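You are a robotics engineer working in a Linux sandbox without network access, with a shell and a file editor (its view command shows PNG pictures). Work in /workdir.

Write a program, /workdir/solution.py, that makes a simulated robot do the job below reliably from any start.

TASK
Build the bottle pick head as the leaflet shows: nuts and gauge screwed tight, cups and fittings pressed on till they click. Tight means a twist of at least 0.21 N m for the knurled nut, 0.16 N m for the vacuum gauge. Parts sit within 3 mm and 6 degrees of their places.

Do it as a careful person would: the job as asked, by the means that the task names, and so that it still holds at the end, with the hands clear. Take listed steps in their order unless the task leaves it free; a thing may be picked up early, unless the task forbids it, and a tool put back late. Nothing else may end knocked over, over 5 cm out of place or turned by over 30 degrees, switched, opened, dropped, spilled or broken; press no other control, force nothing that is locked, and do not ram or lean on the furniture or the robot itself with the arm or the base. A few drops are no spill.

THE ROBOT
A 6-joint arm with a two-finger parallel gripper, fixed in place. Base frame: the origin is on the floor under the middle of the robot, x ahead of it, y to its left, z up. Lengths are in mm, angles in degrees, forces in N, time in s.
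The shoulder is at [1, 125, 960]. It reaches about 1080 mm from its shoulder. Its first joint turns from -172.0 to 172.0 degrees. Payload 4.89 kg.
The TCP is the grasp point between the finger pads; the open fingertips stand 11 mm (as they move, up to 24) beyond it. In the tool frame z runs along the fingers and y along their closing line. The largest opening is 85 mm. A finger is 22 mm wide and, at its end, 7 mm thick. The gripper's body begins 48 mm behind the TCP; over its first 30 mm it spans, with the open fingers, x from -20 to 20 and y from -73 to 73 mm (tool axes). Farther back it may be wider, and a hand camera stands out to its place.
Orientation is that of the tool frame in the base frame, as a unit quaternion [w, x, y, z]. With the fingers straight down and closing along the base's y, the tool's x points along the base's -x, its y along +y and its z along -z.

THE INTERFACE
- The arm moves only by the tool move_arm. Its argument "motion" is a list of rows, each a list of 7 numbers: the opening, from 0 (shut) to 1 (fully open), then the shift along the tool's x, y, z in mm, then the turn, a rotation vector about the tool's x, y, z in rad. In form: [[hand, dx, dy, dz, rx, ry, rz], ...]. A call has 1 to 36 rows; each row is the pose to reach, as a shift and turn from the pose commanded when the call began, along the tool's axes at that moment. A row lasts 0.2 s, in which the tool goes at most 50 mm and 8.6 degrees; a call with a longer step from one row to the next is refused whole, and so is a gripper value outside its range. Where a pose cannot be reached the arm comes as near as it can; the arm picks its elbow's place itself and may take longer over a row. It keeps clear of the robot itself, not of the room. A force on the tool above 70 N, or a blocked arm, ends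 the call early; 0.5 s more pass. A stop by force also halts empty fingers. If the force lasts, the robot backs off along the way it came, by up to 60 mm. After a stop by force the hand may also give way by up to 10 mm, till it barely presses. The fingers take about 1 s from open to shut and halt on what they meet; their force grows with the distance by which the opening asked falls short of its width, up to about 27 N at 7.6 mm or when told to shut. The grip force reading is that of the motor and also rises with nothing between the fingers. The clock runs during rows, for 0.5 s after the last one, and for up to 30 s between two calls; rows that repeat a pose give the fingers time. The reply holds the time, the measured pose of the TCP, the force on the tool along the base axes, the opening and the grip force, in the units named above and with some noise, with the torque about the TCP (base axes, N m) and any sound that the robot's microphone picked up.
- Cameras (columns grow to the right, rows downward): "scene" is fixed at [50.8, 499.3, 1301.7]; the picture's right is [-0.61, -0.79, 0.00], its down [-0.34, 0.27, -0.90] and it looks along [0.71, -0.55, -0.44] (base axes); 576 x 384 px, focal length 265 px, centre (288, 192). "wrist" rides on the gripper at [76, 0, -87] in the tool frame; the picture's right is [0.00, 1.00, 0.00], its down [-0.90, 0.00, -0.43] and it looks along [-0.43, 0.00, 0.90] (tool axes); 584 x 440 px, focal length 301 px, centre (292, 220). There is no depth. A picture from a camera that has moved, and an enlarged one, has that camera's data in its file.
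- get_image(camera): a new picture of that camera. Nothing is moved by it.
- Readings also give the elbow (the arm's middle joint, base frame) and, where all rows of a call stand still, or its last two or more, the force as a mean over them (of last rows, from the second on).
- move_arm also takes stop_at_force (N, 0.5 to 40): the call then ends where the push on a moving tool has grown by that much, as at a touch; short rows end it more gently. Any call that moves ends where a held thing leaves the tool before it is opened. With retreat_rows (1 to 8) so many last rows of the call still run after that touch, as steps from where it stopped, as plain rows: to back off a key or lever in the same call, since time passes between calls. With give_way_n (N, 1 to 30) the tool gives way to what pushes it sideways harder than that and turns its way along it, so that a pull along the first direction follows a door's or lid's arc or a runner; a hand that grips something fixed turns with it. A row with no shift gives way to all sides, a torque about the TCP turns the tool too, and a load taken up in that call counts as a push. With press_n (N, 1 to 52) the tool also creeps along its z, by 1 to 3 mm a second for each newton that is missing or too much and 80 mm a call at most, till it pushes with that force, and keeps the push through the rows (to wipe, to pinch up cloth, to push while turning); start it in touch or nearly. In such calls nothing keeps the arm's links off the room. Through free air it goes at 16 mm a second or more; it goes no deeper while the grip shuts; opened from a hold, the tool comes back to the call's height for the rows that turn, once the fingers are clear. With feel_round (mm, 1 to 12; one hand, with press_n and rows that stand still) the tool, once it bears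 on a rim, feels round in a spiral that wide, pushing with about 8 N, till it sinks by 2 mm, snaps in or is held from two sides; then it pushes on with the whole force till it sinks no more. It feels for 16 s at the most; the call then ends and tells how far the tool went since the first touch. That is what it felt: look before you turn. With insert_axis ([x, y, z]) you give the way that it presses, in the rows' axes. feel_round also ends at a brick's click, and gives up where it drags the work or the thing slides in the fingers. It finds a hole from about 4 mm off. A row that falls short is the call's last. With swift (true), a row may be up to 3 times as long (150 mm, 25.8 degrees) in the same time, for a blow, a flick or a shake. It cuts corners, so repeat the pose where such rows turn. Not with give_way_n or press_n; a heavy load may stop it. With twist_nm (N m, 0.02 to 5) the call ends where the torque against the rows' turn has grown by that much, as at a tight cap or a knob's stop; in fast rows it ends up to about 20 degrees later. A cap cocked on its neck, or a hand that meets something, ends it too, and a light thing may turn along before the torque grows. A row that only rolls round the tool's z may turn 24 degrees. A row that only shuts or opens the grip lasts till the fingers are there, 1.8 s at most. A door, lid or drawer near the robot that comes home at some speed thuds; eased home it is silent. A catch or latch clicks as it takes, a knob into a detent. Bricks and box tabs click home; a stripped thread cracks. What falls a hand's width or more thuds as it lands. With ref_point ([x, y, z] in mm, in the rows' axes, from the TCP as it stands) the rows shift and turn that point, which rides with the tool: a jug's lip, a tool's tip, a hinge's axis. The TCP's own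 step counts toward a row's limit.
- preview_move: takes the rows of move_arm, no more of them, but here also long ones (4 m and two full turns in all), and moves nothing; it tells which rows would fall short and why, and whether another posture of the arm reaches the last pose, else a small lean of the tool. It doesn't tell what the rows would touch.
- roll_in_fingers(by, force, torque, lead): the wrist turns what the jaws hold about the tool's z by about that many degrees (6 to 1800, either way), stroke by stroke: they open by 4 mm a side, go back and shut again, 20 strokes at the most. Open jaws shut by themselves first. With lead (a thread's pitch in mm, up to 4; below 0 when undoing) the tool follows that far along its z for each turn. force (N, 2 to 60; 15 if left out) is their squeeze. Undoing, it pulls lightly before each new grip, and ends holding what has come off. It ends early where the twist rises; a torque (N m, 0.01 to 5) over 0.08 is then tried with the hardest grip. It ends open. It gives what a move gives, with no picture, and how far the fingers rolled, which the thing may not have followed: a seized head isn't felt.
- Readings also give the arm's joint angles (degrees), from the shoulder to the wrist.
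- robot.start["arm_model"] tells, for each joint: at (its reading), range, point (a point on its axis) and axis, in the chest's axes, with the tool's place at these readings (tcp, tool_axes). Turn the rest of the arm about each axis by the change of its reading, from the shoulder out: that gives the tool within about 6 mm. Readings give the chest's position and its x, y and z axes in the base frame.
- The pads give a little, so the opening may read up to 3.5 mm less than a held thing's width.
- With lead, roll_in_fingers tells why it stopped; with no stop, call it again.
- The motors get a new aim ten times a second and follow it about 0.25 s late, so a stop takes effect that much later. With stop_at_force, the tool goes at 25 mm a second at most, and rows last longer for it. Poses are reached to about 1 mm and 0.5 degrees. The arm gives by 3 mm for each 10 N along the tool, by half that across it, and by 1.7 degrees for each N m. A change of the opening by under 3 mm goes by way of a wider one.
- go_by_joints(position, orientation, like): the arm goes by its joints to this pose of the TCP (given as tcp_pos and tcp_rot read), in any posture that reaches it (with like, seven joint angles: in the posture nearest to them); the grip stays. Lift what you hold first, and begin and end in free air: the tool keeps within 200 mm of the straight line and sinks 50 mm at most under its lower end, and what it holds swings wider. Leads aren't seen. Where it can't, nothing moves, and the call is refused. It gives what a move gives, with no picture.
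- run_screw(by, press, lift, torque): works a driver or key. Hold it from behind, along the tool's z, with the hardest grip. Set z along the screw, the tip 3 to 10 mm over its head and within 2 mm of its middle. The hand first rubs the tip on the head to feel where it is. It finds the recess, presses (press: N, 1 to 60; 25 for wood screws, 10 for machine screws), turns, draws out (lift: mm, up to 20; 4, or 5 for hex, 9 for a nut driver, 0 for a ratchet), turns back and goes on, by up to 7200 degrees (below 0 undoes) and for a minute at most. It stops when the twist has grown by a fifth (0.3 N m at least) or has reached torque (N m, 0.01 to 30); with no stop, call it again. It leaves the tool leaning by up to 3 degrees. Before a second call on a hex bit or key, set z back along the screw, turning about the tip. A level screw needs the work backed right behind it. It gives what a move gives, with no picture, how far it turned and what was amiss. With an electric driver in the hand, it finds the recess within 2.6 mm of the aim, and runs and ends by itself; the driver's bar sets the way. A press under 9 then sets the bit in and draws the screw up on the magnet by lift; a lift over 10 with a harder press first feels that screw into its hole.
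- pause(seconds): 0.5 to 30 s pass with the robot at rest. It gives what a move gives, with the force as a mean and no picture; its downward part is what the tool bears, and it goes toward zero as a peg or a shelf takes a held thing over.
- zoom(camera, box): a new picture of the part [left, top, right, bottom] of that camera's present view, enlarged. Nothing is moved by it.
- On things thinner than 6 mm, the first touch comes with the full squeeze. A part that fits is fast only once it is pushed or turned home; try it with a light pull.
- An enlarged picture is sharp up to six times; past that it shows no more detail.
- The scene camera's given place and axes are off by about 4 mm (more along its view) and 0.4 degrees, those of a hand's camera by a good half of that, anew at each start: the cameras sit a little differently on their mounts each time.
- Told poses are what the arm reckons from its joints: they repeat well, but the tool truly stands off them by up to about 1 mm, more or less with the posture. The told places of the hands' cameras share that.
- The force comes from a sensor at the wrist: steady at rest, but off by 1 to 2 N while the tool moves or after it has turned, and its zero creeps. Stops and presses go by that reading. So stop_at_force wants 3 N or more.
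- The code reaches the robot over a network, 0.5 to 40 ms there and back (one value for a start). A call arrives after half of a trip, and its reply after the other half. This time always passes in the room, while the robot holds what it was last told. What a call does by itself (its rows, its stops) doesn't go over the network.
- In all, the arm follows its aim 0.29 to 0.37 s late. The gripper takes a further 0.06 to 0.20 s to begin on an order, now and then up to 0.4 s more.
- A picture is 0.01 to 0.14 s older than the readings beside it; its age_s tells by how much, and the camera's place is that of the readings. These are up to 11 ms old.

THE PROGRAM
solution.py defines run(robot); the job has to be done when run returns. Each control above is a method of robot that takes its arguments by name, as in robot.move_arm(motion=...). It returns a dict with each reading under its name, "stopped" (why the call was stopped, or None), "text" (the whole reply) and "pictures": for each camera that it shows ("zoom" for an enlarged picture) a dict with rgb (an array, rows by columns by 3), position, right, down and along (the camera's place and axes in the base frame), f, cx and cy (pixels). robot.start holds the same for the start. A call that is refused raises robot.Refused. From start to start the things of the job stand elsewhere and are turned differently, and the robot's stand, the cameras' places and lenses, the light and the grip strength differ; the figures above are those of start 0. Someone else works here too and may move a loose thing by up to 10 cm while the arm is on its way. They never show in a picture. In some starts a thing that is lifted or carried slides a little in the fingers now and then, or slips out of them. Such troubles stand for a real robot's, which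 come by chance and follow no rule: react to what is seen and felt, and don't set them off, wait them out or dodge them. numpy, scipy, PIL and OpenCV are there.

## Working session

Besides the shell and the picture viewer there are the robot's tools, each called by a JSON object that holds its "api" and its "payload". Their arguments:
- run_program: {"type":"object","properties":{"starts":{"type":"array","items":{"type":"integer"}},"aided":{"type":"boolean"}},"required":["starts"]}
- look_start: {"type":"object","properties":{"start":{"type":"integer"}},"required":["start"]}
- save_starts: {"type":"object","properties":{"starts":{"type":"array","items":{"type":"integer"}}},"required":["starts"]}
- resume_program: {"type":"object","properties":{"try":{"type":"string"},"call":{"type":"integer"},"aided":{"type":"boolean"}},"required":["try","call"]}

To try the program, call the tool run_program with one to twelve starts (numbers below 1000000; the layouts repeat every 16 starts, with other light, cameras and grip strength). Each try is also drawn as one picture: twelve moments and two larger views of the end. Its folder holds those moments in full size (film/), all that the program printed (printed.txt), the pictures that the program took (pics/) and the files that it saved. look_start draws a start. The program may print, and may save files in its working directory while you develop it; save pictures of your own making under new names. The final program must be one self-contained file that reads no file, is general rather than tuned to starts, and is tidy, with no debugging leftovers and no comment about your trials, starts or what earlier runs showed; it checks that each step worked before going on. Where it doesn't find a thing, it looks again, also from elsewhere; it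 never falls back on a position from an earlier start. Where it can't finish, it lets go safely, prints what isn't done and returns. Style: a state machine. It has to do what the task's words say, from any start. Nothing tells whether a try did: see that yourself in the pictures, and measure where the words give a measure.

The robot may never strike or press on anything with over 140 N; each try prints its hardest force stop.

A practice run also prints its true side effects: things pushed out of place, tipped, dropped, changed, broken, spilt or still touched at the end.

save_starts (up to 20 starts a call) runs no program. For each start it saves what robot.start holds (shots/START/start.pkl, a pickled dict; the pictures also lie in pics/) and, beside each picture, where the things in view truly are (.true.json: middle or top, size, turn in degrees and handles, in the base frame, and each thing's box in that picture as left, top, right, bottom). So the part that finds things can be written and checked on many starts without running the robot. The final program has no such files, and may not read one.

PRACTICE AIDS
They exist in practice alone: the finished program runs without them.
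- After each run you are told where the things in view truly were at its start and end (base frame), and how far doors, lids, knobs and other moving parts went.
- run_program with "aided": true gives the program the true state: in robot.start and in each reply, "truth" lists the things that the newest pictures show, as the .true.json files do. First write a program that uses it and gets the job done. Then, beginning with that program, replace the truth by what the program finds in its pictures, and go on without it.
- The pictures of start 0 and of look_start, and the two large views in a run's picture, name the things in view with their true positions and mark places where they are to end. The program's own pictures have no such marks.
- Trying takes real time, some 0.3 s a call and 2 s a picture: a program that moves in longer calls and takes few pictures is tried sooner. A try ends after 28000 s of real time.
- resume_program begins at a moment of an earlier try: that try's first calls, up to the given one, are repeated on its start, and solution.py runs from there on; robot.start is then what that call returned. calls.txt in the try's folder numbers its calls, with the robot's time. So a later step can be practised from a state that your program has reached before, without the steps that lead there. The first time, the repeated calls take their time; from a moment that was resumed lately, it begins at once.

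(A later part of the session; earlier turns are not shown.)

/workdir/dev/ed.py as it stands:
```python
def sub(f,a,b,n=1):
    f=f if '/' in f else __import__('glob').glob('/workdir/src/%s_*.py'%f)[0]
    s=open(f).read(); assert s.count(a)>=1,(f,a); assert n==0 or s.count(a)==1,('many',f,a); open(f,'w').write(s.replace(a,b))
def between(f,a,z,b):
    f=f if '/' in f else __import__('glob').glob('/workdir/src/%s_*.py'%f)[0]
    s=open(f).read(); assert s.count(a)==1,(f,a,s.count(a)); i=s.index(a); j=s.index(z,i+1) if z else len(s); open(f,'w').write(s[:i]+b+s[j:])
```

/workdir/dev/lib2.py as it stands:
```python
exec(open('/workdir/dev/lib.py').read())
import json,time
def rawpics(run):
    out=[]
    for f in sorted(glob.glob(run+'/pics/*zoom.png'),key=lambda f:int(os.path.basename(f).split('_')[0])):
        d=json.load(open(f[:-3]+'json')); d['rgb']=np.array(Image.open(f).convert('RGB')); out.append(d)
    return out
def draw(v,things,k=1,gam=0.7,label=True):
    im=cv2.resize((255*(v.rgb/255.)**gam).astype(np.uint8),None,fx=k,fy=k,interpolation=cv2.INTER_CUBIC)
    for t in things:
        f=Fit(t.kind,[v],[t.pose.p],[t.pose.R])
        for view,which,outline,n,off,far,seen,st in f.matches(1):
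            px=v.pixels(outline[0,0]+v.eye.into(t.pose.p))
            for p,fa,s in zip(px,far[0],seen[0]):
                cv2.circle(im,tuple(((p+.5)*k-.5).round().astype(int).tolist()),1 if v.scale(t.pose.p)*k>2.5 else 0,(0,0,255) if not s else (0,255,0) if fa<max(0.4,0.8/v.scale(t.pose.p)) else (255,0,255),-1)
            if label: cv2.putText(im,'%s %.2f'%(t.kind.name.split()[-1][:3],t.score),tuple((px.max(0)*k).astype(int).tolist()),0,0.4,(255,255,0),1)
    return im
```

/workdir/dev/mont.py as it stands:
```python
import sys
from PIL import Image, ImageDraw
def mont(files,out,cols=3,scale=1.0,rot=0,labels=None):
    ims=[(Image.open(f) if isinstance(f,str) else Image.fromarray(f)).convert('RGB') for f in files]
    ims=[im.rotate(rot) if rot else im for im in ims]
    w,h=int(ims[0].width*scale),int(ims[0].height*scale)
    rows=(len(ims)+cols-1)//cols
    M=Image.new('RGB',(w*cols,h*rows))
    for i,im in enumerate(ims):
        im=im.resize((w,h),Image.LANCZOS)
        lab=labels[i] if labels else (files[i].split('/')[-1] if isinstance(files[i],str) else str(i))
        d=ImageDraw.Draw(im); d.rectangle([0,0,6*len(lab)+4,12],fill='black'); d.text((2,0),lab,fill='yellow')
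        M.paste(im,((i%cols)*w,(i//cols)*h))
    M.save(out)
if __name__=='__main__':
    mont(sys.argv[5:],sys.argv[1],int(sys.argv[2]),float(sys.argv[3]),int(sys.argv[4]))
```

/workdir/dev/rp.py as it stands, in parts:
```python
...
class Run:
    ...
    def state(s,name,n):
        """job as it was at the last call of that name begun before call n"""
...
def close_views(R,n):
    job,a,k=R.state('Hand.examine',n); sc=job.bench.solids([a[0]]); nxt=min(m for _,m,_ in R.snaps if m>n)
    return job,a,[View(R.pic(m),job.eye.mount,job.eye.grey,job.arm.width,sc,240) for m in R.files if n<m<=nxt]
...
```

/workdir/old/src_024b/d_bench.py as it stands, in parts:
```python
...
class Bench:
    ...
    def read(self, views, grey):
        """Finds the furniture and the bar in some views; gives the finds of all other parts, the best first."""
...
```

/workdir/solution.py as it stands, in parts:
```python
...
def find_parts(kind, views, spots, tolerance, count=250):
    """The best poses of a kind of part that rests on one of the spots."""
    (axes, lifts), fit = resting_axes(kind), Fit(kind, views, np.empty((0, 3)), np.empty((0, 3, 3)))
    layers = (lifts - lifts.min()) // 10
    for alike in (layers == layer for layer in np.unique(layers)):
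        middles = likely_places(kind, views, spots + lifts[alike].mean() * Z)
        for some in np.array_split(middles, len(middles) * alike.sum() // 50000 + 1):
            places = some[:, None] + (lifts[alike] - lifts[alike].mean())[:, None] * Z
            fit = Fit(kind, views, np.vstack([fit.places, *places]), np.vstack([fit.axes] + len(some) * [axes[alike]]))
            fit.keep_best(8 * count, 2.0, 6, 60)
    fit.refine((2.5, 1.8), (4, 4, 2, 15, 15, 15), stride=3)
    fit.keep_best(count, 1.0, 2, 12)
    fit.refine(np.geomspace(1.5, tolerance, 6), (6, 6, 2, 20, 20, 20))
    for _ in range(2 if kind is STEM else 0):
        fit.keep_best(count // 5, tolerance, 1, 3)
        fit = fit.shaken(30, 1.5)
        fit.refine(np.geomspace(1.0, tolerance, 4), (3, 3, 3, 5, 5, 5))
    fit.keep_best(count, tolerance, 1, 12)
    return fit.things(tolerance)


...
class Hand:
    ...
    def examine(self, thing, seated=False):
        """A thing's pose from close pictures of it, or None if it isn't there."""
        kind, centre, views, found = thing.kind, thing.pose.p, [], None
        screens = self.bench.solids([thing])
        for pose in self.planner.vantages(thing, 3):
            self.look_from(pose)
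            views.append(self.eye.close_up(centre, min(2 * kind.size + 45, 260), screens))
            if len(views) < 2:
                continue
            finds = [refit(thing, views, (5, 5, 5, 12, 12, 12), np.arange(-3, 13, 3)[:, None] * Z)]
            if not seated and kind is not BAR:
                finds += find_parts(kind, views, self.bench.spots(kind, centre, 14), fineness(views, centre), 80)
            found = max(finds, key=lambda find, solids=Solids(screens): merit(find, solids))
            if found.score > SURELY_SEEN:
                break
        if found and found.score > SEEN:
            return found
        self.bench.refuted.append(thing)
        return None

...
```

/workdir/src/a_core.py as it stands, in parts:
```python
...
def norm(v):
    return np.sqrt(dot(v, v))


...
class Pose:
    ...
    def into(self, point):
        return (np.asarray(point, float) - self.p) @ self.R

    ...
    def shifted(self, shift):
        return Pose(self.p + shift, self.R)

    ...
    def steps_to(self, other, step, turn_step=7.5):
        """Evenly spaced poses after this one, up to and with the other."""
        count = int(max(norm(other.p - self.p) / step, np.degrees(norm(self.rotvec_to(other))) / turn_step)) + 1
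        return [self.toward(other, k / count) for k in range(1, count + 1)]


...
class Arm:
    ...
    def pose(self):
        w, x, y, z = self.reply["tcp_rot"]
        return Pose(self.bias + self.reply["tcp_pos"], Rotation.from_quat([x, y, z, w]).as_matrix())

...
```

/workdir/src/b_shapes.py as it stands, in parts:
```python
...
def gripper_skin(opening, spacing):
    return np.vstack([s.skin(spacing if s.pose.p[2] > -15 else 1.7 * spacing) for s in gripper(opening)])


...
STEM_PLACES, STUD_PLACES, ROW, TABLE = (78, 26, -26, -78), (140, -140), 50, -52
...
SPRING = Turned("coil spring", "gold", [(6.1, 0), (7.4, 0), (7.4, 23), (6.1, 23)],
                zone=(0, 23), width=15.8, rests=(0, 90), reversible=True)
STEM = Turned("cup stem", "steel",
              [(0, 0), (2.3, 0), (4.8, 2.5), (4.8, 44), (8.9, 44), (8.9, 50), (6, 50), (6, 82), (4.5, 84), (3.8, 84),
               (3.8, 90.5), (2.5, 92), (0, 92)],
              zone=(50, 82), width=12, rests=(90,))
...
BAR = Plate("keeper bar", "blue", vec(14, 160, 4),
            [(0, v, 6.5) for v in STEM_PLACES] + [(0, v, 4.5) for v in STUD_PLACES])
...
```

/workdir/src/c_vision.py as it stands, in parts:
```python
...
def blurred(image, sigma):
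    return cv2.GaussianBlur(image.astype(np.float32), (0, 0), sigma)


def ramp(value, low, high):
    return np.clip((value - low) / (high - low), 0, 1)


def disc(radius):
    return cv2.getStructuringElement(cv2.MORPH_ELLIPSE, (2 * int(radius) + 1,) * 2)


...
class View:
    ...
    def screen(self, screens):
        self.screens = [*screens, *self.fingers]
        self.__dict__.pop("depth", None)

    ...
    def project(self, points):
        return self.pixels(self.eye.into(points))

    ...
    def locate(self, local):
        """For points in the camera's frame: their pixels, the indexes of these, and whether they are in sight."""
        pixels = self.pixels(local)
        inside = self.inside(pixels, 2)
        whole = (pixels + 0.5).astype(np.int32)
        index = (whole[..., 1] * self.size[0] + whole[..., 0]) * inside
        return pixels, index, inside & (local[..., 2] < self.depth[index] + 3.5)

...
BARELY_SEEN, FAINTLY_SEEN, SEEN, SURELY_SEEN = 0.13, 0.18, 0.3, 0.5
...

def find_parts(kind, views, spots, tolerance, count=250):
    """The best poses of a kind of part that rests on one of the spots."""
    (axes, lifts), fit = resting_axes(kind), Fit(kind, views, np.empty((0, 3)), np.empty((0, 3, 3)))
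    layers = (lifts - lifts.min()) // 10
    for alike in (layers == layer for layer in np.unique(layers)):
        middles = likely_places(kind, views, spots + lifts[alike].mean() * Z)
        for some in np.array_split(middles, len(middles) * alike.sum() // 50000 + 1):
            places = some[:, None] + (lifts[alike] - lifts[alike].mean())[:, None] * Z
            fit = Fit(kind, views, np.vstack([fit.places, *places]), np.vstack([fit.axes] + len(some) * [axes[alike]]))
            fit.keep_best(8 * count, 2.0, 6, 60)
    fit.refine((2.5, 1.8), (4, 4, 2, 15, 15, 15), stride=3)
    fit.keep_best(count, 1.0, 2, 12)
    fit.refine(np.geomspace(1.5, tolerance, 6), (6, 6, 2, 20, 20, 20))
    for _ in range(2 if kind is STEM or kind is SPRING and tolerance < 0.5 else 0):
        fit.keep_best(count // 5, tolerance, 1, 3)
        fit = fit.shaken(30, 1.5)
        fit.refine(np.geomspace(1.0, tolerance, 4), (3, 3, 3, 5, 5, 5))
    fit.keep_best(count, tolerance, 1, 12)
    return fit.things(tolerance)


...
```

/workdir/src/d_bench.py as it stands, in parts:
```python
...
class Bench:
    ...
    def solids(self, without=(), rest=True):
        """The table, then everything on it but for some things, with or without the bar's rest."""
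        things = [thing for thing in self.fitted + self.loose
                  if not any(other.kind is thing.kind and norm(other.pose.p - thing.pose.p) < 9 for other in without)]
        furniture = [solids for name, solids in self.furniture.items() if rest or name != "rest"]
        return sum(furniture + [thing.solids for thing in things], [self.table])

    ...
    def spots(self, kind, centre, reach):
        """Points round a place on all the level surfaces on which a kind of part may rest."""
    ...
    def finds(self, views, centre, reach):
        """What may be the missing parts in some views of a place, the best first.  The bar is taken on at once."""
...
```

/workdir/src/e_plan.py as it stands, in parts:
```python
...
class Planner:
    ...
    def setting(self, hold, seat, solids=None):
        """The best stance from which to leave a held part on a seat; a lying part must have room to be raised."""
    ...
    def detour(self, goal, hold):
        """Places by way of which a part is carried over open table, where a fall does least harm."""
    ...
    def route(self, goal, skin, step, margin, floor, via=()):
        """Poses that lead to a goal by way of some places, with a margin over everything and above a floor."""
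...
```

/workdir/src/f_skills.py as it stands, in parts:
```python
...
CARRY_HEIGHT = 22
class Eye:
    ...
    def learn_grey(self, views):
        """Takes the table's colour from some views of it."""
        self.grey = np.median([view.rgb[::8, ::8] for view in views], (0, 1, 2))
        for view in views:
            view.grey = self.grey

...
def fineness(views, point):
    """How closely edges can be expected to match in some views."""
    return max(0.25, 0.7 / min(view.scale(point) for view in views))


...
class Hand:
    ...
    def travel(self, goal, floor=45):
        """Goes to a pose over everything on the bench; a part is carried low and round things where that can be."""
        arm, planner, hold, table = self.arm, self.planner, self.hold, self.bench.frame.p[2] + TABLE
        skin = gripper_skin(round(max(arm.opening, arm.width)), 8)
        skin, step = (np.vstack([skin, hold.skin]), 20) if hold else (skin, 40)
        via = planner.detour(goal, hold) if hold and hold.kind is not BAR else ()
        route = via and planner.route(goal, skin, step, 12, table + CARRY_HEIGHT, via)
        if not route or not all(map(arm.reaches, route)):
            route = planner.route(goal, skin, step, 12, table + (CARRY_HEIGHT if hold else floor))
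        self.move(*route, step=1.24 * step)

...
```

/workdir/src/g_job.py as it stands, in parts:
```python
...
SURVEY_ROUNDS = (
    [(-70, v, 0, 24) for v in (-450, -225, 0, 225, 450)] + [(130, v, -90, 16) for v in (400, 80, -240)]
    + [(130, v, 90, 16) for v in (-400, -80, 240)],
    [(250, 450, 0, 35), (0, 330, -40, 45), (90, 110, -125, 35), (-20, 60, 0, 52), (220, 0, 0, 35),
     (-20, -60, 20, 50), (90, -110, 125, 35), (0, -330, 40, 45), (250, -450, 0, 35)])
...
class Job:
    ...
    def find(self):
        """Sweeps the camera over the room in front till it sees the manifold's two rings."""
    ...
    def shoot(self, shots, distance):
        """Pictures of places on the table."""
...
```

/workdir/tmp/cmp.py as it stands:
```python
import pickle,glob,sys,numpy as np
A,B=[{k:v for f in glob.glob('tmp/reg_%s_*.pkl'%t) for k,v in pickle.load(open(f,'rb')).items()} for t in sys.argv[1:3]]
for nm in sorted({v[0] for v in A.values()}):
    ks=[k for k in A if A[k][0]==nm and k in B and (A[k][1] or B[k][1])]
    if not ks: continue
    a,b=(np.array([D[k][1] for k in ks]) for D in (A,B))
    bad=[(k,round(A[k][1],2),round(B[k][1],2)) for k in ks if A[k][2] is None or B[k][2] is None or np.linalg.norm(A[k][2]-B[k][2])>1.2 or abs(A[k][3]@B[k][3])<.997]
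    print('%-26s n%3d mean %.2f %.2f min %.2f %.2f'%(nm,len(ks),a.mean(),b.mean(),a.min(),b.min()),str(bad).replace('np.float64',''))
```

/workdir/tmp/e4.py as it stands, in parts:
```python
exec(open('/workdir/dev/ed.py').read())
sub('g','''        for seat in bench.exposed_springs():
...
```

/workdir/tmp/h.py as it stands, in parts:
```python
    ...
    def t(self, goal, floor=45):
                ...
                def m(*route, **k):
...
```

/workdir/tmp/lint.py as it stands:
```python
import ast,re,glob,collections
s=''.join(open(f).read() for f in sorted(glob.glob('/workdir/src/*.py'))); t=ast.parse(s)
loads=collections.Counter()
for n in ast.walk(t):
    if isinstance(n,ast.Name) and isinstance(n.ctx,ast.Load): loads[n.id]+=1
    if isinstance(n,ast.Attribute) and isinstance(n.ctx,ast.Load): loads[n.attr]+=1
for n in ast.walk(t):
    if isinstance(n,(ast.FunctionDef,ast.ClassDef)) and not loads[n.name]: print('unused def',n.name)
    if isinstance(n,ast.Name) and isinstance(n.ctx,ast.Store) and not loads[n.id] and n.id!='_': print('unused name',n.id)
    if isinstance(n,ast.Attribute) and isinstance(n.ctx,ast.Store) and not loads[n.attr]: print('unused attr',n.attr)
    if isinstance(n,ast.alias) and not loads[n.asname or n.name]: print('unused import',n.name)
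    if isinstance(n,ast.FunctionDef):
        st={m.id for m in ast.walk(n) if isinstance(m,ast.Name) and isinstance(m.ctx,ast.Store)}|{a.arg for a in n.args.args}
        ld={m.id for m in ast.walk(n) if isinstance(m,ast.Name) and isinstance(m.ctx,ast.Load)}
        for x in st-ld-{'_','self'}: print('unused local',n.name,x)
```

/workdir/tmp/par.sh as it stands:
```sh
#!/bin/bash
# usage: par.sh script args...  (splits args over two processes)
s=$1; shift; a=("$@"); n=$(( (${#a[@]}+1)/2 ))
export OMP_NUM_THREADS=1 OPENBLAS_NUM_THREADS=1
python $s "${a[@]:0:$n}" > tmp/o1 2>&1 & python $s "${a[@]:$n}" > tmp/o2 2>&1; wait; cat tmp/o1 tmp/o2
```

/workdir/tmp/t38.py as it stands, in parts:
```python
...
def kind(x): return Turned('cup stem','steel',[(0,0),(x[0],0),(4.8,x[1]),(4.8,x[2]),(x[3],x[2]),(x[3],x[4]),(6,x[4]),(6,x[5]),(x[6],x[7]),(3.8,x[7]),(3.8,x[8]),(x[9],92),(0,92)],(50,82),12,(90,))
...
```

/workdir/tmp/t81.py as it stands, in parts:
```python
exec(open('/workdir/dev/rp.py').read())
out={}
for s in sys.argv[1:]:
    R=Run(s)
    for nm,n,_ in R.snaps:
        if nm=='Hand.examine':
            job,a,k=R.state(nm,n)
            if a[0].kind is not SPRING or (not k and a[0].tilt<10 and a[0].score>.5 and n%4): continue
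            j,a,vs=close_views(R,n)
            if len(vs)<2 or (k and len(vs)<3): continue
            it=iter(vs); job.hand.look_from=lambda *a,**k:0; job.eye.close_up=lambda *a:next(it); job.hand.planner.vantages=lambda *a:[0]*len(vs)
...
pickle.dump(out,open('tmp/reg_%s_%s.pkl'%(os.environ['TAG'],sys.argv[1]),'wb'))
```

```bash
cd /workdir && head -8 dev/lib.py; cat > tmp/t82.py <<'EOF'
exec(open('/workdir/dev/rp.py').read())
def gold(v,new):
    r, g, b = cv2.split((blurred(v.rgb, 0.8) + 4) / (v.grey + 4).astype(np.float32))
    warm, yellow = (r - g) / (r + g), (g - b) / (g + b); brush=disc(3.5*v.usual_scale)
    y=ramp(np.minimum(yellow, 2.2 * (yellow - warm)), 0.1, 0.3)
    if new:
        small=disc(1.6*v.usual_scale+.5)
        plain=cv2.erode(y,small)*ramp(cv2.morphologyEx(np.log(g),cv2.MORPH_GRADIENT,small),0.2,0.12)
        y=np.maximum(y-cv2.dilate(plain,brush),0)
    return cv2.morphologyEx(y,cv2.MORPH_CLOSE,brush)
ims=[]
def add(v,c=None):
    row=[(255*(v.rgb/255.)**.7).astype(np.uint8)]+[np.dstack([(255*gold(v,k)).astype(np.uint8)]*3) for k in (0,1)]
    if c is not None:
        u,w=np.clip(v.project(c).astype(int),(120,70),v.size-(120,70)); row=[cv2.resize(i[w-70:w+70,u-120:u+120],(584,340)) for i in row]
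    else: row=[i[50:390] for i in row]
    ims.extend(row)
for s,n in ((180,330),(183,594)):
    R=Run(s); j,a,vs=close_views(R,n); add(vs[0])
R=Run(183); job,a,k=R.state('survey',40); job.hand.look_from=lambda *a,**k:0; vs=job.shoot(SURVEY_ROUNDS[0],440); job.eye.learn_grey(vs)
j2=R.state('choose',100)[0]; sp=[t for t in j2.bench.loose if t.kind is SPRING]; t=min(sp,key=lambda t:norm(t.pose.p-job.bench.frame.p)); print(job.bench.frame.into(t.pose.p),t.score)
n=0
for v in vs:
    v.screen(job.bench.solids())
    if v.locate(v.eye.into(t.pose.p[None]))[2][0] and n<4: add(v,t.pose.p); n+=1
mont(ims,'/workdir/tmp/m.png',3,0.6)
EOF
python tmp/t82.py
```

```text
import sys,pickle,glob,os
sys.path.insert(0,'/workdir/dev')
for _f in sorted(glob.glob(os.environ.get('SRC','/workdir/src')+'/*.py')): exec(compile(open(_f).read(),_f,'exec'))
from mont import mont
from PIL import Image
np.set_printoptions(suppress=True,linewidth=200,precision=2)
def toview(d):
    v=View.__new__(View); v.__dict__.update(d)
[ 89.23  20.35 -32.21] 0.5480683774876987
```

View /workdir/tmp/m.png

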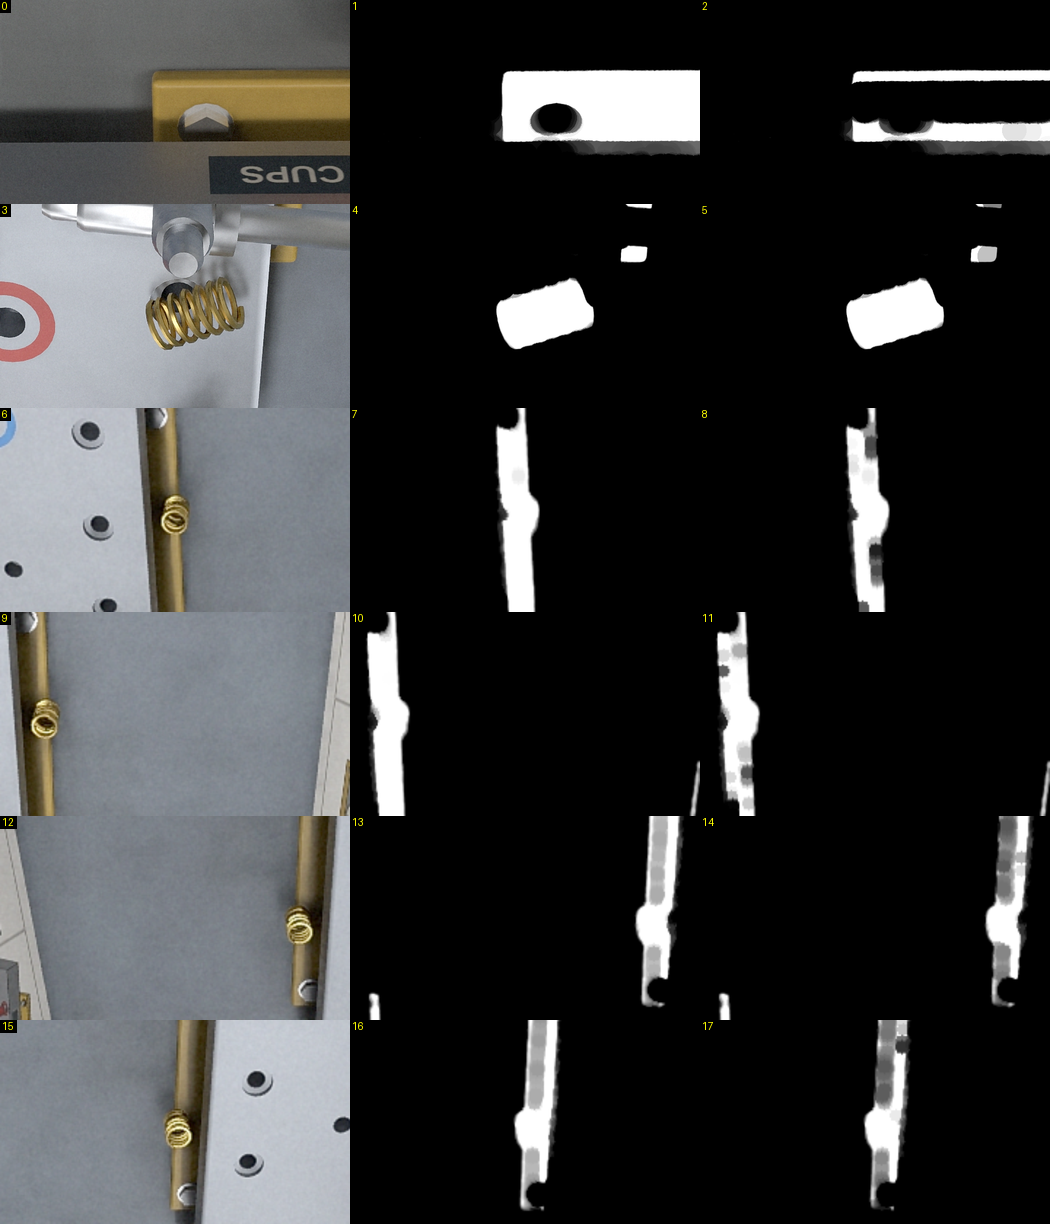

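```bash
cd /workdir && python - <<'EOF'
s=open('tmp/t82.py').read()
i=s.index('    if new:'); j=s.index('    return cv2.morphologyEx(y,')
s=s[:i]+'''    if new:
        l=np.log(r); rough=blurred(abs(l-blurred(l,0.9*v.usual_scale)),2*v.usual_scale)
        print(v.usual_scale,np.percentile(rough[y>.5],(10,50,90,99)))
        return cv2.morphologyEx(y,cv2.MORPH_CLOSE,brush)*ramp(rough,0,0.2)
'''+s[j:]
s=s.replace('for s,n in ((180,330),(183,594)):','for s,n in ((180,330),(183,594),(176,213)):').replace('n<4','n<3')
open('tmp/t82.py','w').write(s)
EOF
python tmp/t82.py
```

```text
5.77 [0.02 0.06 0.1  0.2 ]
5.75125 [0.08 0.15 0.27 0.38]
5.8116666666666665 [0.08 0.14 0.21 0.24]
[ 89.23  20.35 -32.21] 0.5480683774876987
1.2065116279069767 [0.02 0.06 0.13 0.18]
1.2065116279069767 [0.02 0.04 0.09 0.17]
1.2065116279069767 [0.02 0.04 0.1  0.15]
```

View /workdir/tmp/m.png

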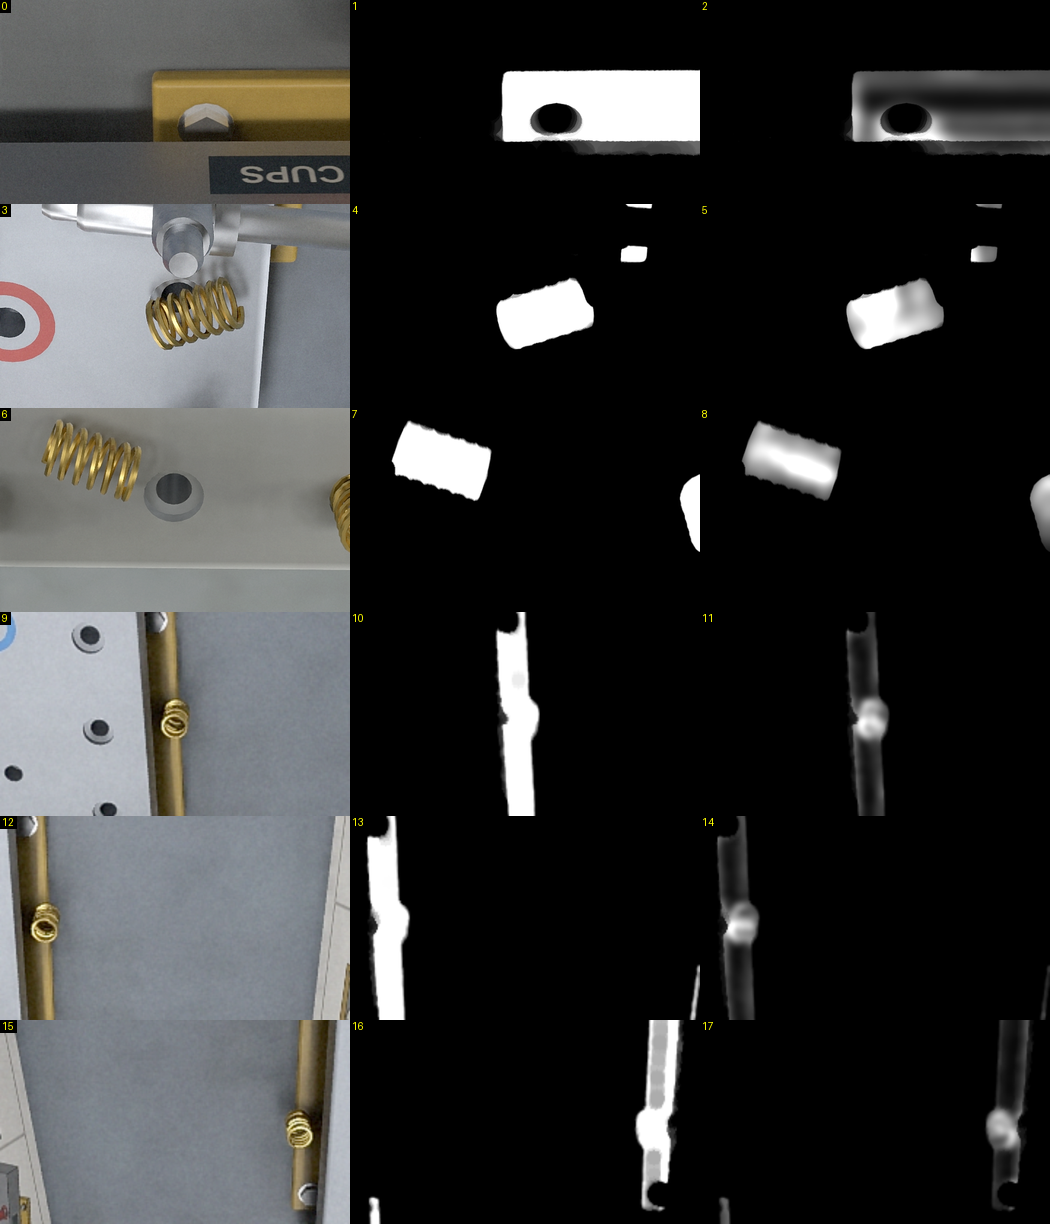

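```bash
cd /workdir && cp old/src_1250/*.py src/ && python - <<'EOF'
exec(open('/workdir/dev/ed.py').read())
sub('c','def find_parts(kind, views, spots, tolerance, count=250):','def find_parts(kind, views, spots, tolerance, count=250, thorough=False):')
sub('c','for _ in range(2 if kind is STEM else 0):','for _ in range(2 if thorough or kind is STEM else 0):')
sub('f','''            if not seated and kind is not BAR:
                finds += find_parts(kind, views, self.bench.spots(kind, centre, 14), fineness(views, centre), 80)
''','''            toppled = seated and kind is SPRING and finds[0].score < SEEN
            if toppled or not (seated or kind is BAR):
                near = find_parts(kind, views, self.bench.spots(kind, centre, 14), fineness(views, centre), 80, toppled)
                finds += [find for find in near if not toppled or find.score > SEEN + 0.1]
''')
EOF
awk 'length>120' src/*.py
cat > tmp/t83.py <<'EOF'
exec(open('/workdir/dev/rp.py').read())
res={}
for s in sys.argv[1:]:
    R=Run(s)
    for nm,n,_ in R.snaps:
        if nm!='Job.put': continue
        job,a,k=R.state(nm,n); H=job.hand; P=H.planner; seat=job.goal; hold=H.hold; arm=job.arm
        st=P.setting(hold,seat)
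        if not st: continue
        goal=st.pose.shifted((seat.depth+CARRY_HEIGHT)*Z); table=job.bench.frame.p[2]+TABLE
        skin=np.vstack([gripper_skin(round(arm.width),8),hold.skin]); via=P.detour(goal,hold) if hold.kind is not BAR else ()
        o=[]
        for m in (12,20):
            r=P.route(goal,skin,20,m,table+CARRY_HEIGHT,via); qs=[q for a,b in zip([arm.aim]+r,r) for q in a.steps_to(b,24.8)]
            o+=[np.mean([q.out(hold.skin)[:,2].min()-table for q in qs]),len(qs),all(map(arm.reaches,r))]
        res.setdefault(hold.kind.name,[]).append(o)
for k,v in res.items(): print(k,len(v),np.mean(v,0))
EOF
bash tmp/par.sh tmp/t83.py 144 145 146 147 152 153 155 159
S="176 178 180 181 183 160 161 166 168 128 184 187 190 169 171 173 175 130 146 152"
TAG=sb bash tmp/par.sh tmp/t81.py $S; python tmp/cmp.py sa sb
```

```text
spacer sleeve 8 [62.24 27.5   1.   69.39 27.88  1.  ]
coil spring 19 [43.29 24.63  1.   49.46 25.58  1.  ]
cup stem 16 [40.64 28.88  1.   45.12 29.12  1.  ]
knurled nut 10 [46.21 34.3   1.   53.07 34.7   1.  ]
keeper bar 4 [115.37  22.25   1.   124.1   22.5    1.  ]
suction cup 18 [56.43 32.94  1.   63.39 33.56  1.  ]
red air fitting 5 [42.33 24.6   1.   56.27 26.2   1.  ]
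blue air fitting 4 [43.18 29.5   1.   55.13 31.25  1.  ]
vacuum gauge 4 [39.71 38.25  1.   57.39 42.    1.  ]
spacer sleeve 8 [68.97 30.62  1.   74.48 31.62  1.  ]
coil spring 20 [38.14 27.3   1.   45.01 27.7   1.  ]
cup stem 16 [39.96 30.    1.   44.26 30.56  1.  ]
keeper bar 4 [114.74  22.     1.   122.37  22.5    1.  ]
knurled nut 9 [50.96 29.89  1.   56.11 29.89  1.  ]
suction cup 19 [57.74 30.84  1.   65.33 31.37  1.  ]
red air fitting 4 [54.62 20.25  1.   67.55 22.25  1.  ]
blue air fitting 4 [37.19 31.75  1.   48.8  34.    1.  ]
vacuum gauge 4 [36.06 36.25  1.   53.16 39.    1.  ]
loose lying                n 61 mean 0.51 0.51 min 0.39 0.39 []
loose up                   n 40 mean 0.66 0.66 min 0.55 0.55 []
seated up                  n  6 mean 0.33 0.51 min 0.00 0.45 [(('180', 228), 0, (0.54)), (('183', 594), 0, (0.52))]
```

```bash
cd /workdir && python - <<'EOF'
exec(open('/workdir/dev/ed.py').read())
sub('f','''        route = via and planner.route(goal, skin, step, 12, table + CARRY_HEIGHT, via)
''','''        margin = 20 if hold and hold.kind is STEM else 12
        route = via and planner.route(goal, skin, step, margin, table + CARRY_HEIGHT, via)
''')
sub('f','planner.route(goal, skin, step, 12, table + (CARRY','planner.route(goal, skin, step, margin, table + (CARRY')
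EOF
awk 'length>120' src/*.py; python tmp/lint.py; cat src/b_shapes.py; sed -n 330,425p src/c_vision.py
```

```text
unused def __matmul__
unused def __init__
unused def __init__
unused def __init__
unused def __init__
unused def __init__
unused def __init__
unused def __init__
unused def __init__
unused def __init__
unused def __init__
unused def calibrate
unused def survey
unused def search
unused def choose
unused def look
unused def check
unused def recover
unused def review
unused def finish


# ------------------------------------------------------------------ solids

LEAST_GAP, ROOMY_GAP = 1.4, 5.0


@dataclass
class Solid:
    """A box, or a cylinder round its third axis."""
    pose: Pose
    half: np.ndarray
    round: bool = False

    def skin(self, spacing):
        """Points all over the surface."""
        ticks = [np.linspace(-1, 1, int(2 * h / spacing) + 2) for h in self.half]
        points = lattice(*ticks).reshape(-1, 3)
        points = points[abs(points).max(1) > 0.999]
        if self.round:
            points[:, :2] = unit(points[:, :2]) * abs(points[:, :2]).max(1, keepdims=True)
        return self.pose.out(points * self.half)

    @cached_property
    def fine_skin(self):
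        return self.skin(5)

    def hit(self, origin, rays):
        """After how many of their lengths some rays from an origin enter the solid, if they do."""
        origin, rays = self.pose.into(origin), rays @ self.pose.R + 1e-9
        middle, half = -origin / rays, self.half / abs(rays)
        if self.round:
            pace = norm(rays[..., :2])[..., None]
            middle[..., :2] = -(rays[..., :2] @ origin[:2, None]) / pace ** 2
            inside = self.half[0] ** 2 - norm((origin + middle * rays)[..., :2])[..., None] ** 2
            half[..., :2] = np.sign(inside) * np.sqrt(abs(inside)) / pace
        enter, leave = (middle - half).max(-1), (middle + half).min(-1)
        return np.where((enter < leave) & (enter > 0), enter, np.inf)


def box(frame, *spans):
    low, high = np.sort(np.array(spans, float)).T
    return Solid(frame.at(*(low + high) / 2), (high - low) / 2)


def post(frame, radius, low, high):
    return Solid(frame.at(0, 0, (low + high) / 2), vec(radius, radius, (high - low) / 2), True)


class Solids:
    """Several solids, packed to give many distances at once."""

    def __init__(self, solids):
        self.solids = list(solids)
        self.axes = np.array([s.pose.R.T for s in self.solids], np.float32)
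        self.offsets = np.array([s.pose.p @ s.pose.R for s in self.solids], np.float32)[..., None]
        self.halves = np.array([s.half for s in self.solids], np.float32)[..., None]
        self.round = np.array([s.round for s in self.solids])

    def distances(self, points, which=slice(None)):
        """Signed distances, one row for each solid."""
        local = abs(self.axes[which] @ np.reshape(points, (-1, 3)).T.astype(np.float32) - self.offsets[which])
        round_ = self.round[which]
        local[round_, 0] = np.sqrt(np.square(local[round_, :2]).sum(1))
        local[round_, 1] = 0
        beyond = local - self.halves[which]
        return np.sqrt(np.square(np.maximum(beyond, 0)).sum(1)) + np.minimum(beyond.max(1), 0)

    def gap(self, points):
        """Signed distance of each point from the nearest solid."""
        flat = np.reshape(points, (-1, 3))
        gaps = [self.distances(flat[first:first + 4000]).min(0) for first in range(0, len(flat) + 1, 4000)]
        return np.concatenate(gaps).reshape(np.shape(points)[:-1])

    def gripper_gap(self, poses, opening):
        """The gripper's least distance from the solids at some poses; exact between LEAST_GAP and ROOMY_GAP."""
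        patches, radii = gripper_patches(opening)
        rough = self.distances([pose.out(patches[:, 0]) for pose in poses]).reshape(-1, len(poses), len(radii))
        close = rough - radii < ROOMY_GAP
        if rough.min() < LEAST_GAP or not close.any():
            return rough.min()
        points = [pose.out(patches[which].reshape(-1, 3)) for pose, which in zip(poses, close.any(0))]
        return self.distances(np.vstack(points), close.any((1, 2))).min()

    def near(self, points, reach):
        far = self.distances(points).min(1)
        return Solids(s for s, d in zip(self.solids, far) if d <= max(reach, far.min()))


@lru_cache(None)
def gripper(opening):
    """The solids of the gripper in the tool frame; the last one is the camera."""
    tool, tip, inner = Pose(np.zeros(3)), fingertip(opening), opening / 2
    solids = []
    for side in (tool, Pose(tool.p, turn(Z, 180))):
        finger = side.at(0, inner, tip)
        solids += [box(finger, (-11, 11), (0, 7.5), (-38, 0)), box(finger, (-7.5, 7.5), (7, 14.5), (-40, -7)),
                   box(finger, (-13.5, 13.5), (2, 22), (-54, -39)), box(finger, (-13.5, 13.5), (16, 32), (-57, -45))]
        hinge = vec(0, 62 + opening / 17, -69 - opening / 4.25)
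        for a, b, half_width in ((vec(0, inner + 26, tip - 51), hinge, 7), (vec(0, 30, -88), hinge, 7),
                                 (vec(0, inner + 8, tip - 46), vec(0, 13, -78), 18)):
            link = side @ Pose((a + b) / 2, swing(Z, a - b))
            solids.append(Solid(link, vec(half_width, 6, norm(a - b) / 2 + 5)))
    return solids + [box(tool, (-20, 20), (-20, 20), (-80, -48)), box(tool, (-32, 32), (-42, 42), (-102, -76)),
                     post(tool, 42, -200, -102), box(tool, (-56, -30), (-13, 13), (-120, -84)),
                     box(tool, (40, 98), (-14, 14), (-117, -82))]


@lru_cache(None)
def gripper_skin(opening, spacing):
    return np.vstack([s.skin(spacing if s.pose.p[2] > -15 else 1.7 * spacing) for s in gripper(opening)])


@lru_cache(None)
def gripper_patches(opening):
    """The gripper's skin cut into small patches, each with its middle point first, and their radii."""
    patches = [gripper_skin(opening, 4)]
    for _ in range(7):
        patches = [half for p in patches for half in np.array_split(p[p[:, np.ptp(p, axis=0).argmax()].argsort()], 2)]
    patches = np.array([np.resize(p[norm(p - p.mean(0)).argsort()], patches[0].shape) for p in patches])
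    return patches, norm(patches - patches[:, :1]).max(1)


# ------------------------------------------------------------------ things

OUTLINE_POINTS = 96


def spread(*arrays):
    """OUTLINE_POINTS evenly chosen rows of each array."""
    return [a[np.linspace(0, len(a) - 1, OUTLINE_POINTS).round().astype(int)] for a in arrays]


@dataclass(eq=False)
class Turned:
    """A kind of part that is round about its axis; its pose is that of its middle, upright as when fitted."""
    name: str
    colour: str
    profile: list     # (radius, height) round the half section
    zone: tuple       # heights between which the pads may hold it
    width: float      # its width there
    rests: tuple      # tilts at which it lies still on a table
    reversible: bool = False
    painted: tuple = (-1, -1)  # the radius and the height beyond which it shows its colour
    rolls = range(0, 360, 15)  # turns about its axis that the planner tries

    @cached_property
    def height(self):
        return max(z for _, z in self.profile)

    @cached_property
    def section(self):
        return np.array(self.profile, float) - [0, self.height / 2]

    @cached_property
    def size(self):
        return norm(self.section).max()

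    def solids(self, pose):
        walls = zip(self.section, self.section[1:])
        return [post(pose, max(a[0], b[0]), a[1], b[1]) for a, b in walls if b[1] > a[1]]

    @cached_property
    def skin(self):
        walls = zip(self.section, self.section[1:])
        rings = np.vstack([np.linspace(a, b, int(norm(b - a) / 7) + 2) for a, b in walls if b[1] > a[1]])
        return np.vstack([r * circle(16) + z * Z for r, z in np.unique(rings, axis=0)])

    def first_hits(self, points, sight, steps):
        """Whether each ray, followed through the steps along sight, meets the part, and where it first does."""
        plan = np.zeros((2000, 500), np.uint8)
        cv2.fillPoly(plan, [np.round(self.section * 20 + [0, 1000]).astype(np.int32)], 1)
        trail = points[:, None] + steps[:, None] * sight
        rows, columns = np.clip(trail[..., 2] * 20 + 1000, 0, 1999), np.clip(norm(trail[..., :2]) * 20, 0, 499)
        inside = cv2.erode(plan, np.ones((5, 5)))[rows.astype(int), columns.astype(int)] > 0
        return inside.any(1), trail[np.arange(len(points)), inside.argmax(1)]

    @lru_cache(None)
    def aspect(self, slope):
        """Edges as seen from an angle to the axis: points, directions, and points inside and outside."""
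        sight, points, tangents = direction(0, np.clip(slope, 1, 179)), [], []
        normals = unit(np.roll(self.section, -1, 0) - self.section)[:, ::-1] * [1, -1]
        for a, b, before, normal in zip(self.section, np.roll(self.section, -1, 0), np.roll(normals, 1, 0), normals):
            spokes = circle(int(7 * a[0]) + 1)
            if before @ normal > 0.3:  # a blunt corner shows only where it is the outline
                facing = np.array([n[0] * spokes @ sight + n[1] * sight[2] for n in (before, normal)])
                spokes = spokes[facing.min(0) < 0.05]
            if a[0] > 0:
                points.append(a[0] * spokes + a[1] * Z)
                tangents.append(np.cross(Z, spokes))
            if normal[0] * sight[0] > abs(normal[1] * sight[2]):
                yaw = np.degrees(np.arccos(-normal[1] * sight[2] / (normal[0] * sight[0])))
                for spoke in direction([yaw, -yaw]):
                    points.append(np.linspace(a, b, int(1.6 * norm(b - a)) + 2)[1:-1] @ [spoke, Z])
                    tangents.append(np.tile(unit(b - a) @ [spoke, Z], (len(points[-1]), 1)))
        points, tangents = np.vstack(points), np.vstack(tangents)
        shown = ~self.first_hits(points, sight, np.arange(0.5, 60, 0.5))[0]
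        points, tangents = points[shown], tangents[shown]
        beside = np.vstack(points + vec(1.3, -1.3)[:, None, None] * unit(np.cross(tangents, sight)))
        met, hits = self.first_hits(beside, sight, np.arange(60, -60, -0.5))
        painted = met & (norm(hits[:, :2]) > self.painted[0]) & (hits[:, 2] + self.height / 2 > self.painted[1])
        return np.array(spread(points, tangents, beside[painted if painted.any() else met], beside[~met]), np.float32)

    def outline(self, places, axes, stride):
        """For poses in a camera's frame, the aspects in that camera's axes."""
        axis, sight = axes[:, :, 2], unit(-places)
        side = unit(np.cross(axis, sight + 1e-5))
        slopes, index = np.unique(np.round(angle(axis, sight) / 6).astype(int) * 6, return_inverse=True)
        aspects = np.array([self.aspect(slope)[:, ::stride] for slope in slopes.tolist()])
        return aspects[index] @ np.stack([np.cross(side, axis), side, axis], 1).astype(np.float32)[:, None]


@dataclass(eq=False)
class Plate:
    """A kind of flat thing; its pose is that of its middle, with the second axis along its length."""
    name: str
    colour: str
    half: np.ndarray
    holes: list = ()   # (u, v, radius)
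    pins: list = ()    # (u, v, radius, height)
    rests = rolls = (0,)
    reversible = True

    @cached_property
    def height(self):
        return 2 * self.half[2]

    @cached_property
    def width(self):
        return 2 * self.half[0]

    @cached_property
    def size(self):
        return norm(self.half)

    def solids(self, pose):
        return [Solid(pose, self.half)] + [post(pose.at(u, v, self.half[2]), r, 0, h) for u, v, r, h in self.pins]

    @cached_property
    def skin(self):
        return Solid(Pose(np.zeros(3)), self.half).skin(10)

    @cached_property
    def aspect(self):
        corners = self.half * [[1, 1, 1], [-1, 1, 1], [-1, -1, 1], [1, -1, 1]]
        sides = list(zip(corners, np.roll(corners, -1, 0)))
        points = [np.linspace(a, b, int(2 * norm(b - a) ** 0.5))[1:-1] for a, b in sides]
        tangents = [np.tile(unit(line[1] - line[0]), (len(line), 1)) for line in points]
        rim, inward = np.vstack(points), np.cross(Z, np.vstack(tangents))
        points += [vec(u, v, self.half[2]) + r * circle(12) for u, v, r in self.holes]
        tangents += [np.cross(Z, circle(12))] * len(self.holes)
        return np.array(spread(np.vstack(points), np.vstack(tangents), rim + 4 * inward, rim - 14 * inward), np.float32)

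    def outline(self, places, axes, stride):
        """For poses in a camera's frame, the edges of the face that is turned to the camera, in its axes."""
        axes = np.where(dot(axes[:, :, 2], places)[:, None, None] < 0, axes, axes @ DOWN)
        return self.aspect[:, ::stride] @ axes.transpose(0, 2, 1).astype(np.float32)[:, None]


@dataclass(eq=False)
class Thing:
    kind: object
    pose: Pose
    score: float = 0.0

    @cached_property
    def solids(self):
        return self.kind.solids(self.pose)

    @property
    def skin(self):
        return self.pose.out(self.kind.skin)

    @property
    def tilt(self):
        tilt = angle(self.pose.axis, Z)
        return min(tilt, 180 - tilt) if self.kind.reversible else tilt


# The manifold's frame has its origin at the gauge port; u points to the row of seats and v to the blue port.
STEM_PLACES, STUD_PLACES, ROW, TABLE = (78, 26, -26, -78), (140, -140), 50, -52
PORT_SPACING, RING_RADIUS, RING_HEIGHT = 170, 13.9, 0.4

SLEEVE = Turned("spacer sleeve", "dark", [(4.5, 0), (10, 0), (10, 28), (4.5, 28)],
                zone=(0, 28), width=20, rests=(0, 90), reversible=True)
SPRING = Turned("coil spring", "gold", [(6.1, 0), (7.4, 0), (7.4, 23), (6.1, 23)],
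                zone=(0, 23), width=15.8, rests=(0, 90), reversible=True)
STEM = Turned("cup stem", "steel",
              [(0, 0), (2.3, 0), (4.8, 2.5), (4.8, 44), (8.9, 44), (8.9, 50), (6, 50), (6, 82), (4.5, 84), (3.8, 84),
               (3.8, 90.5), (2.5, 92), (0, 92)],
              zone=(50, 82), width=12, rests=(90,))
NUT = Turned("knurled nut", "dark", [(4.2, 0), (8, 0), (8, 4), (13.8, 4), (13.8, 14), (4.2, 14)],
             zone=(4, 14), width=27.5, rests=(0, 90, 180))
CUP = Turned("suction cup", "red",
             [(4, 0), (7.4, 0), (7.4, 10), (16, 13.6), (16, 15), (11, 18.2), (16, 21.1), (16, 22.6), (11, 25),
              (17, 29.5), (2.9, 25.4)],
             zone=(13.6, 29.5), width=33, rests=(0, 58, 88, 180))
RED_FITTING, BLUE_FITTING = (
    Turned(colour + " air fitting", colour,
           [(0, 0), (3.3, 0), (4.75, 1.5), (4.75, 11), (9, 11), (9, 16.5), (8.4, 16.5), (8.4, 36), (2.9, 36),
            (2.9, 20), (0, 20)],
           zone=(16.5, 36), width=17, rests=(0, 90, 180), painted=(-1, 17)) for colour in ("red", "blue"))
GAUGE = Turned("vacuum gauge", "dark",
               [(0, 0), (3.3, 0), (4.75, 1.5), (4.75, 8), (8, 8), (8, 21), (17, 21), (20, 23), (20, 38), (18, 38),
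                (0, 38)],
               zone=(23, 38), width=40, rests=(0, 54, 90, 180), painted=(17.8, -1))
PARTS = (SLEEVE, SPRING, STEM, NUT, CUP, RED_FITTING, BLUE_FITTING, GAUGE)

BAR = Plate("keeper bar", "blue", vec(14, 160, 4),
            [(0, v, 6.5) for v in STEM_PLACES] + [(0, v, 4.5) for v in STUD_PLACES])
STEM_BOARD = Plate("stem board", "white", vec(85, 105, 9), [(60, v, 5.2) for v in STEM_PLACES],
                   [(u, v, 4.2, 9) for u in (-60, 0) for v in STEM_PLACES])
CUP_BOARD = Plate("cup board", "white", vec(88, 100, 9), [(u, 70, 5.2) for u in (-60, 0, 60)],
                  [(u, v, 3.5, 9) for u in (-35, 35) for v in (0, -66)])


def manifold_solids(frame):
    return ([box(frame, (-22, 75), (-165, 165), (-30, 0)), box(frame, (-33, 90), (-90, 90), (TABLE - 8, TABLE + 8)),
             post(frame.at(28, 0, 0), 45, TABLE, -30)]
            + [post(frame.at(u, v, 0), 8, TABLE, TABLE + 15) for u in (-17, 75) for v in (-75, 75)]
            + [post(frame.at(ROW, v, 0), 4, 0, 48) for v in STUD_PLACES])


def rest_solids(bar):
    """The wooden rest, from the pose of the bar that lies on it."""
    return [box(bar.at(0, v, 0), (-24, 24), (-5, 5), (-16, -4)) for v in (-110, 110)] + [
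        box(bar, (-5, 5), (-105, 105), (-16, -12))]


def leaflet_solids(foot):
    """The leaning leaflet and its prop, from the middle of its lower edge."""
    return [box(foot @ Pose(np.zeros(3), turn(Y, 34)), (-3, 25), (-218, 218), (0, 330)),
            box(foot, (20, 200), (-218, 218), (0, 30))]
    plan, offsets = plan_view(views, points, colour), lattice(*[np.arange(-240, 241, 3)] * 2)
    found = []
    for yaw in np.arange(-yaws, yaws, 1.5):
        local = offsets @ turn(Z, yaw)[:2, :2]
        inner = np.all(abs(local) < half[:2], -1)
        outer = np.all((-local < half[:2] + border[0]) & (local < half[:2] + border[1]), -1) & ~inner
        inner &= np.any(abs(local) > half[:2] - 20, -1)
        match = cv2.filter2D(plan, -1, (inner / inner.sum() - outer / outer.sum()) / 2, borderType=cv2.BORDER_CONSTANT)
        peaks = (match == cv2.dilate(match, np.ones((25, 25)))) & (match > 0.3)
        found += [(score, Pose(p, frame.R @ turn(Z, yaw))) for score, p in zip(match[peaks], points[peaks])]
    return [pose for _, pose in sorted(found, key=lambda pair: -pair[0])]


def find_board(kind, views, frame):
    """The best pose of a board on the table, as a list of one thing or none."""
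    faces = find_patches(views, frame.at(0, 0, TABLE + kind.height), kind.colour, kind.half, (-240, 280), (15, 15))
    if not faces:
        return []
    fit = Fit(kind, views, [face.p - kind.half[2] * Z for face in faces], [face.R for face in faces])
    fit.refine(np.geomspace(3, 0.5, 7), (10, 10, 1, 0.1, 0.1, 10))
    return fit.things(0.6)[:1]


def find_bar(views, frame):
    """The best pose of the bar, which may lie askew on other things, as a list of one thing or none."""
    leans = np.array([turn(X, pitch) @ turn(Y, roll) for pitch in range(-24, 25, 3) for roll in range(-60, 91, 30)])
    shifts, found = lattice((-7, 0, 7), (-24, -12, 0, 12, 24), (-9, -4, 1)).reshape(-1, 3), []
    for top in (20, 8, 34, 60, 48, 76, 92, 110, 130):
        faces = find_patches(views, frame.at(0, 0, TABLE + top), BAR.colour, BAR.half, (-240, 280), (15, 15), 90)[:4]
        if faces:
            fit = Fit(BAR, views, np.repeat(np.vstack([face.out(shifts) for face in faces]), len(leans), 0),
                      np.vstack([face.R @ leans for face in faces for _ in shifts]))
            fit.keep_best(600, 3.0, 3, 600)
            fit.refine(np.geomspace(4, 0.5, 8), (10, 10, 6, 5, 10, 10))
            found = sorted(found + fit.things(0.6)[:1], key=lambda bar: -bar.score)
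            if found[0].score > SURELY_SEEN + 0.1:
                break
    return [Thing(BAR, Pose(bar.pose.p, bar.pose.R if bar.pose.axis[2] > 0 else bar.pose.R @ DOWN), bar.score)
            for bar in found[:1]]


def find_leaflet(views, frame):
    """The middle of the leaflet's lower edge, told by its blank margin, as a list of one pose or none."""
    strips = find_patches(views, frame.at(0, 0, TABLE), "white", vec(5, 210), (100, 480), (vec(36, 15), vec(0, 15)))
    return [strip.at(-5, 0, 0) for strip in strips[:1]]


def find_rings(views, centre):
    """The blue and the red ring round the manifold's ports, if both lie at about the height of a point."""
    ticks = np.arange(-450, 450, 1.5)
    points, offsets = centre + lattice(ticks, ticks, [0])[:, :, 0], lattice(*[np.arange(-13, 14) * 1.5] * 2)
    best, radius = np.zeros((2,) + points.shape[:2]), norm(offsets)
    for view in views:
        (r, _, b), pixels = cv2.split(blurred(view.rgb, 0.7) + 8), view.project(points)
        redness, contrasts = sample((r - b) / (r + b), pixels), []
        for spoke, beside in itertools.product(circle(6), (6, 17.5)):
            on, off = ((unit(offsets) @ spoke[:2] > 0.8) & (abs(radius - middle) < 1.6) for middle in (11.8, beside))
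            contrasts.append(cv2.filter2D(redness, -1, on / on.sum() - off / off.sum()))
        best = np.maximum(best, np.array([-np.max(contrasts, 0), np.min(contrasts, 0)]) * view.inside(pixels, 12))
    rings = np.array([points.reshape(-1, 3)[match.argmax()] for match in best])
    spacing, eye = norm(rings[0] - rings[1]), views[0].eye.p
    if best.max((1, 2)).min() > 0.12 and abs(spacing - PORT_SPACING) < 25:
        return eye + (rings - eye) * PORT_SPACING / spacing
    return None


def ring_pixel(view, centre, red):
    """The pixel of the middle of a ring that lies near a point, or None if it isn't clearly seen."""
    r, _, b = cv2.split(blurred(view.rgb, 1.0))
    spokes, radius = circle(72), RING_RADIUS
    design = np.c_[spokes[:, :2], np.ones(len(spokes))]
    for reach in (9, 2, 0.8):
        radii = np.arange(radius - reach, radius + reach, 0.03)
        values = sample(r - b if red else b - r, view.project(centre + spokes[:, None] * radii[:, None]))
        edge = radii[gaussian_filter1d(values, 6, axis=1, order=1, mode="nearest").argmin(1)]
        fit = least_squares(lambda x: design @ x - edge, [0, 0, radius], loss="soft_l1", f_scale=0.05)
        centre, radius = centre + vec(*fit.x[:2], 0), fit.x[2]
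    clear = abs(radius - RING_RADIUS) < 0.8 and np.median(abs(fit.fun)) < 0.15
    return view.project(centre) if clear else None


def adjust(sightings, rings):
    """The camera's offset on its mount and the rings' places that best explain where the rings were seen."""
    def errors(x):
        mount, places = x[:6], x[6:].reshape(2, 3)
        misses = []
        for view, ring, pixel in sightings:
            view.remount(mount)
            misses += list((view.project(places[ring]) - pixel) / view.f * 180)
        return np.r_[misses, mount[:3] * 0.04, mount[3:] * 0.4, np.diff(places[:, 2]), 0.01 * (places - rings).ravel()]

    x = least_squares(errors, np.r_[np.zeros(6), rings.ravel()], loss="soft_l1", f_scale=0.3).x
    return x[:6], x[6:].reshape(2, 3)
```

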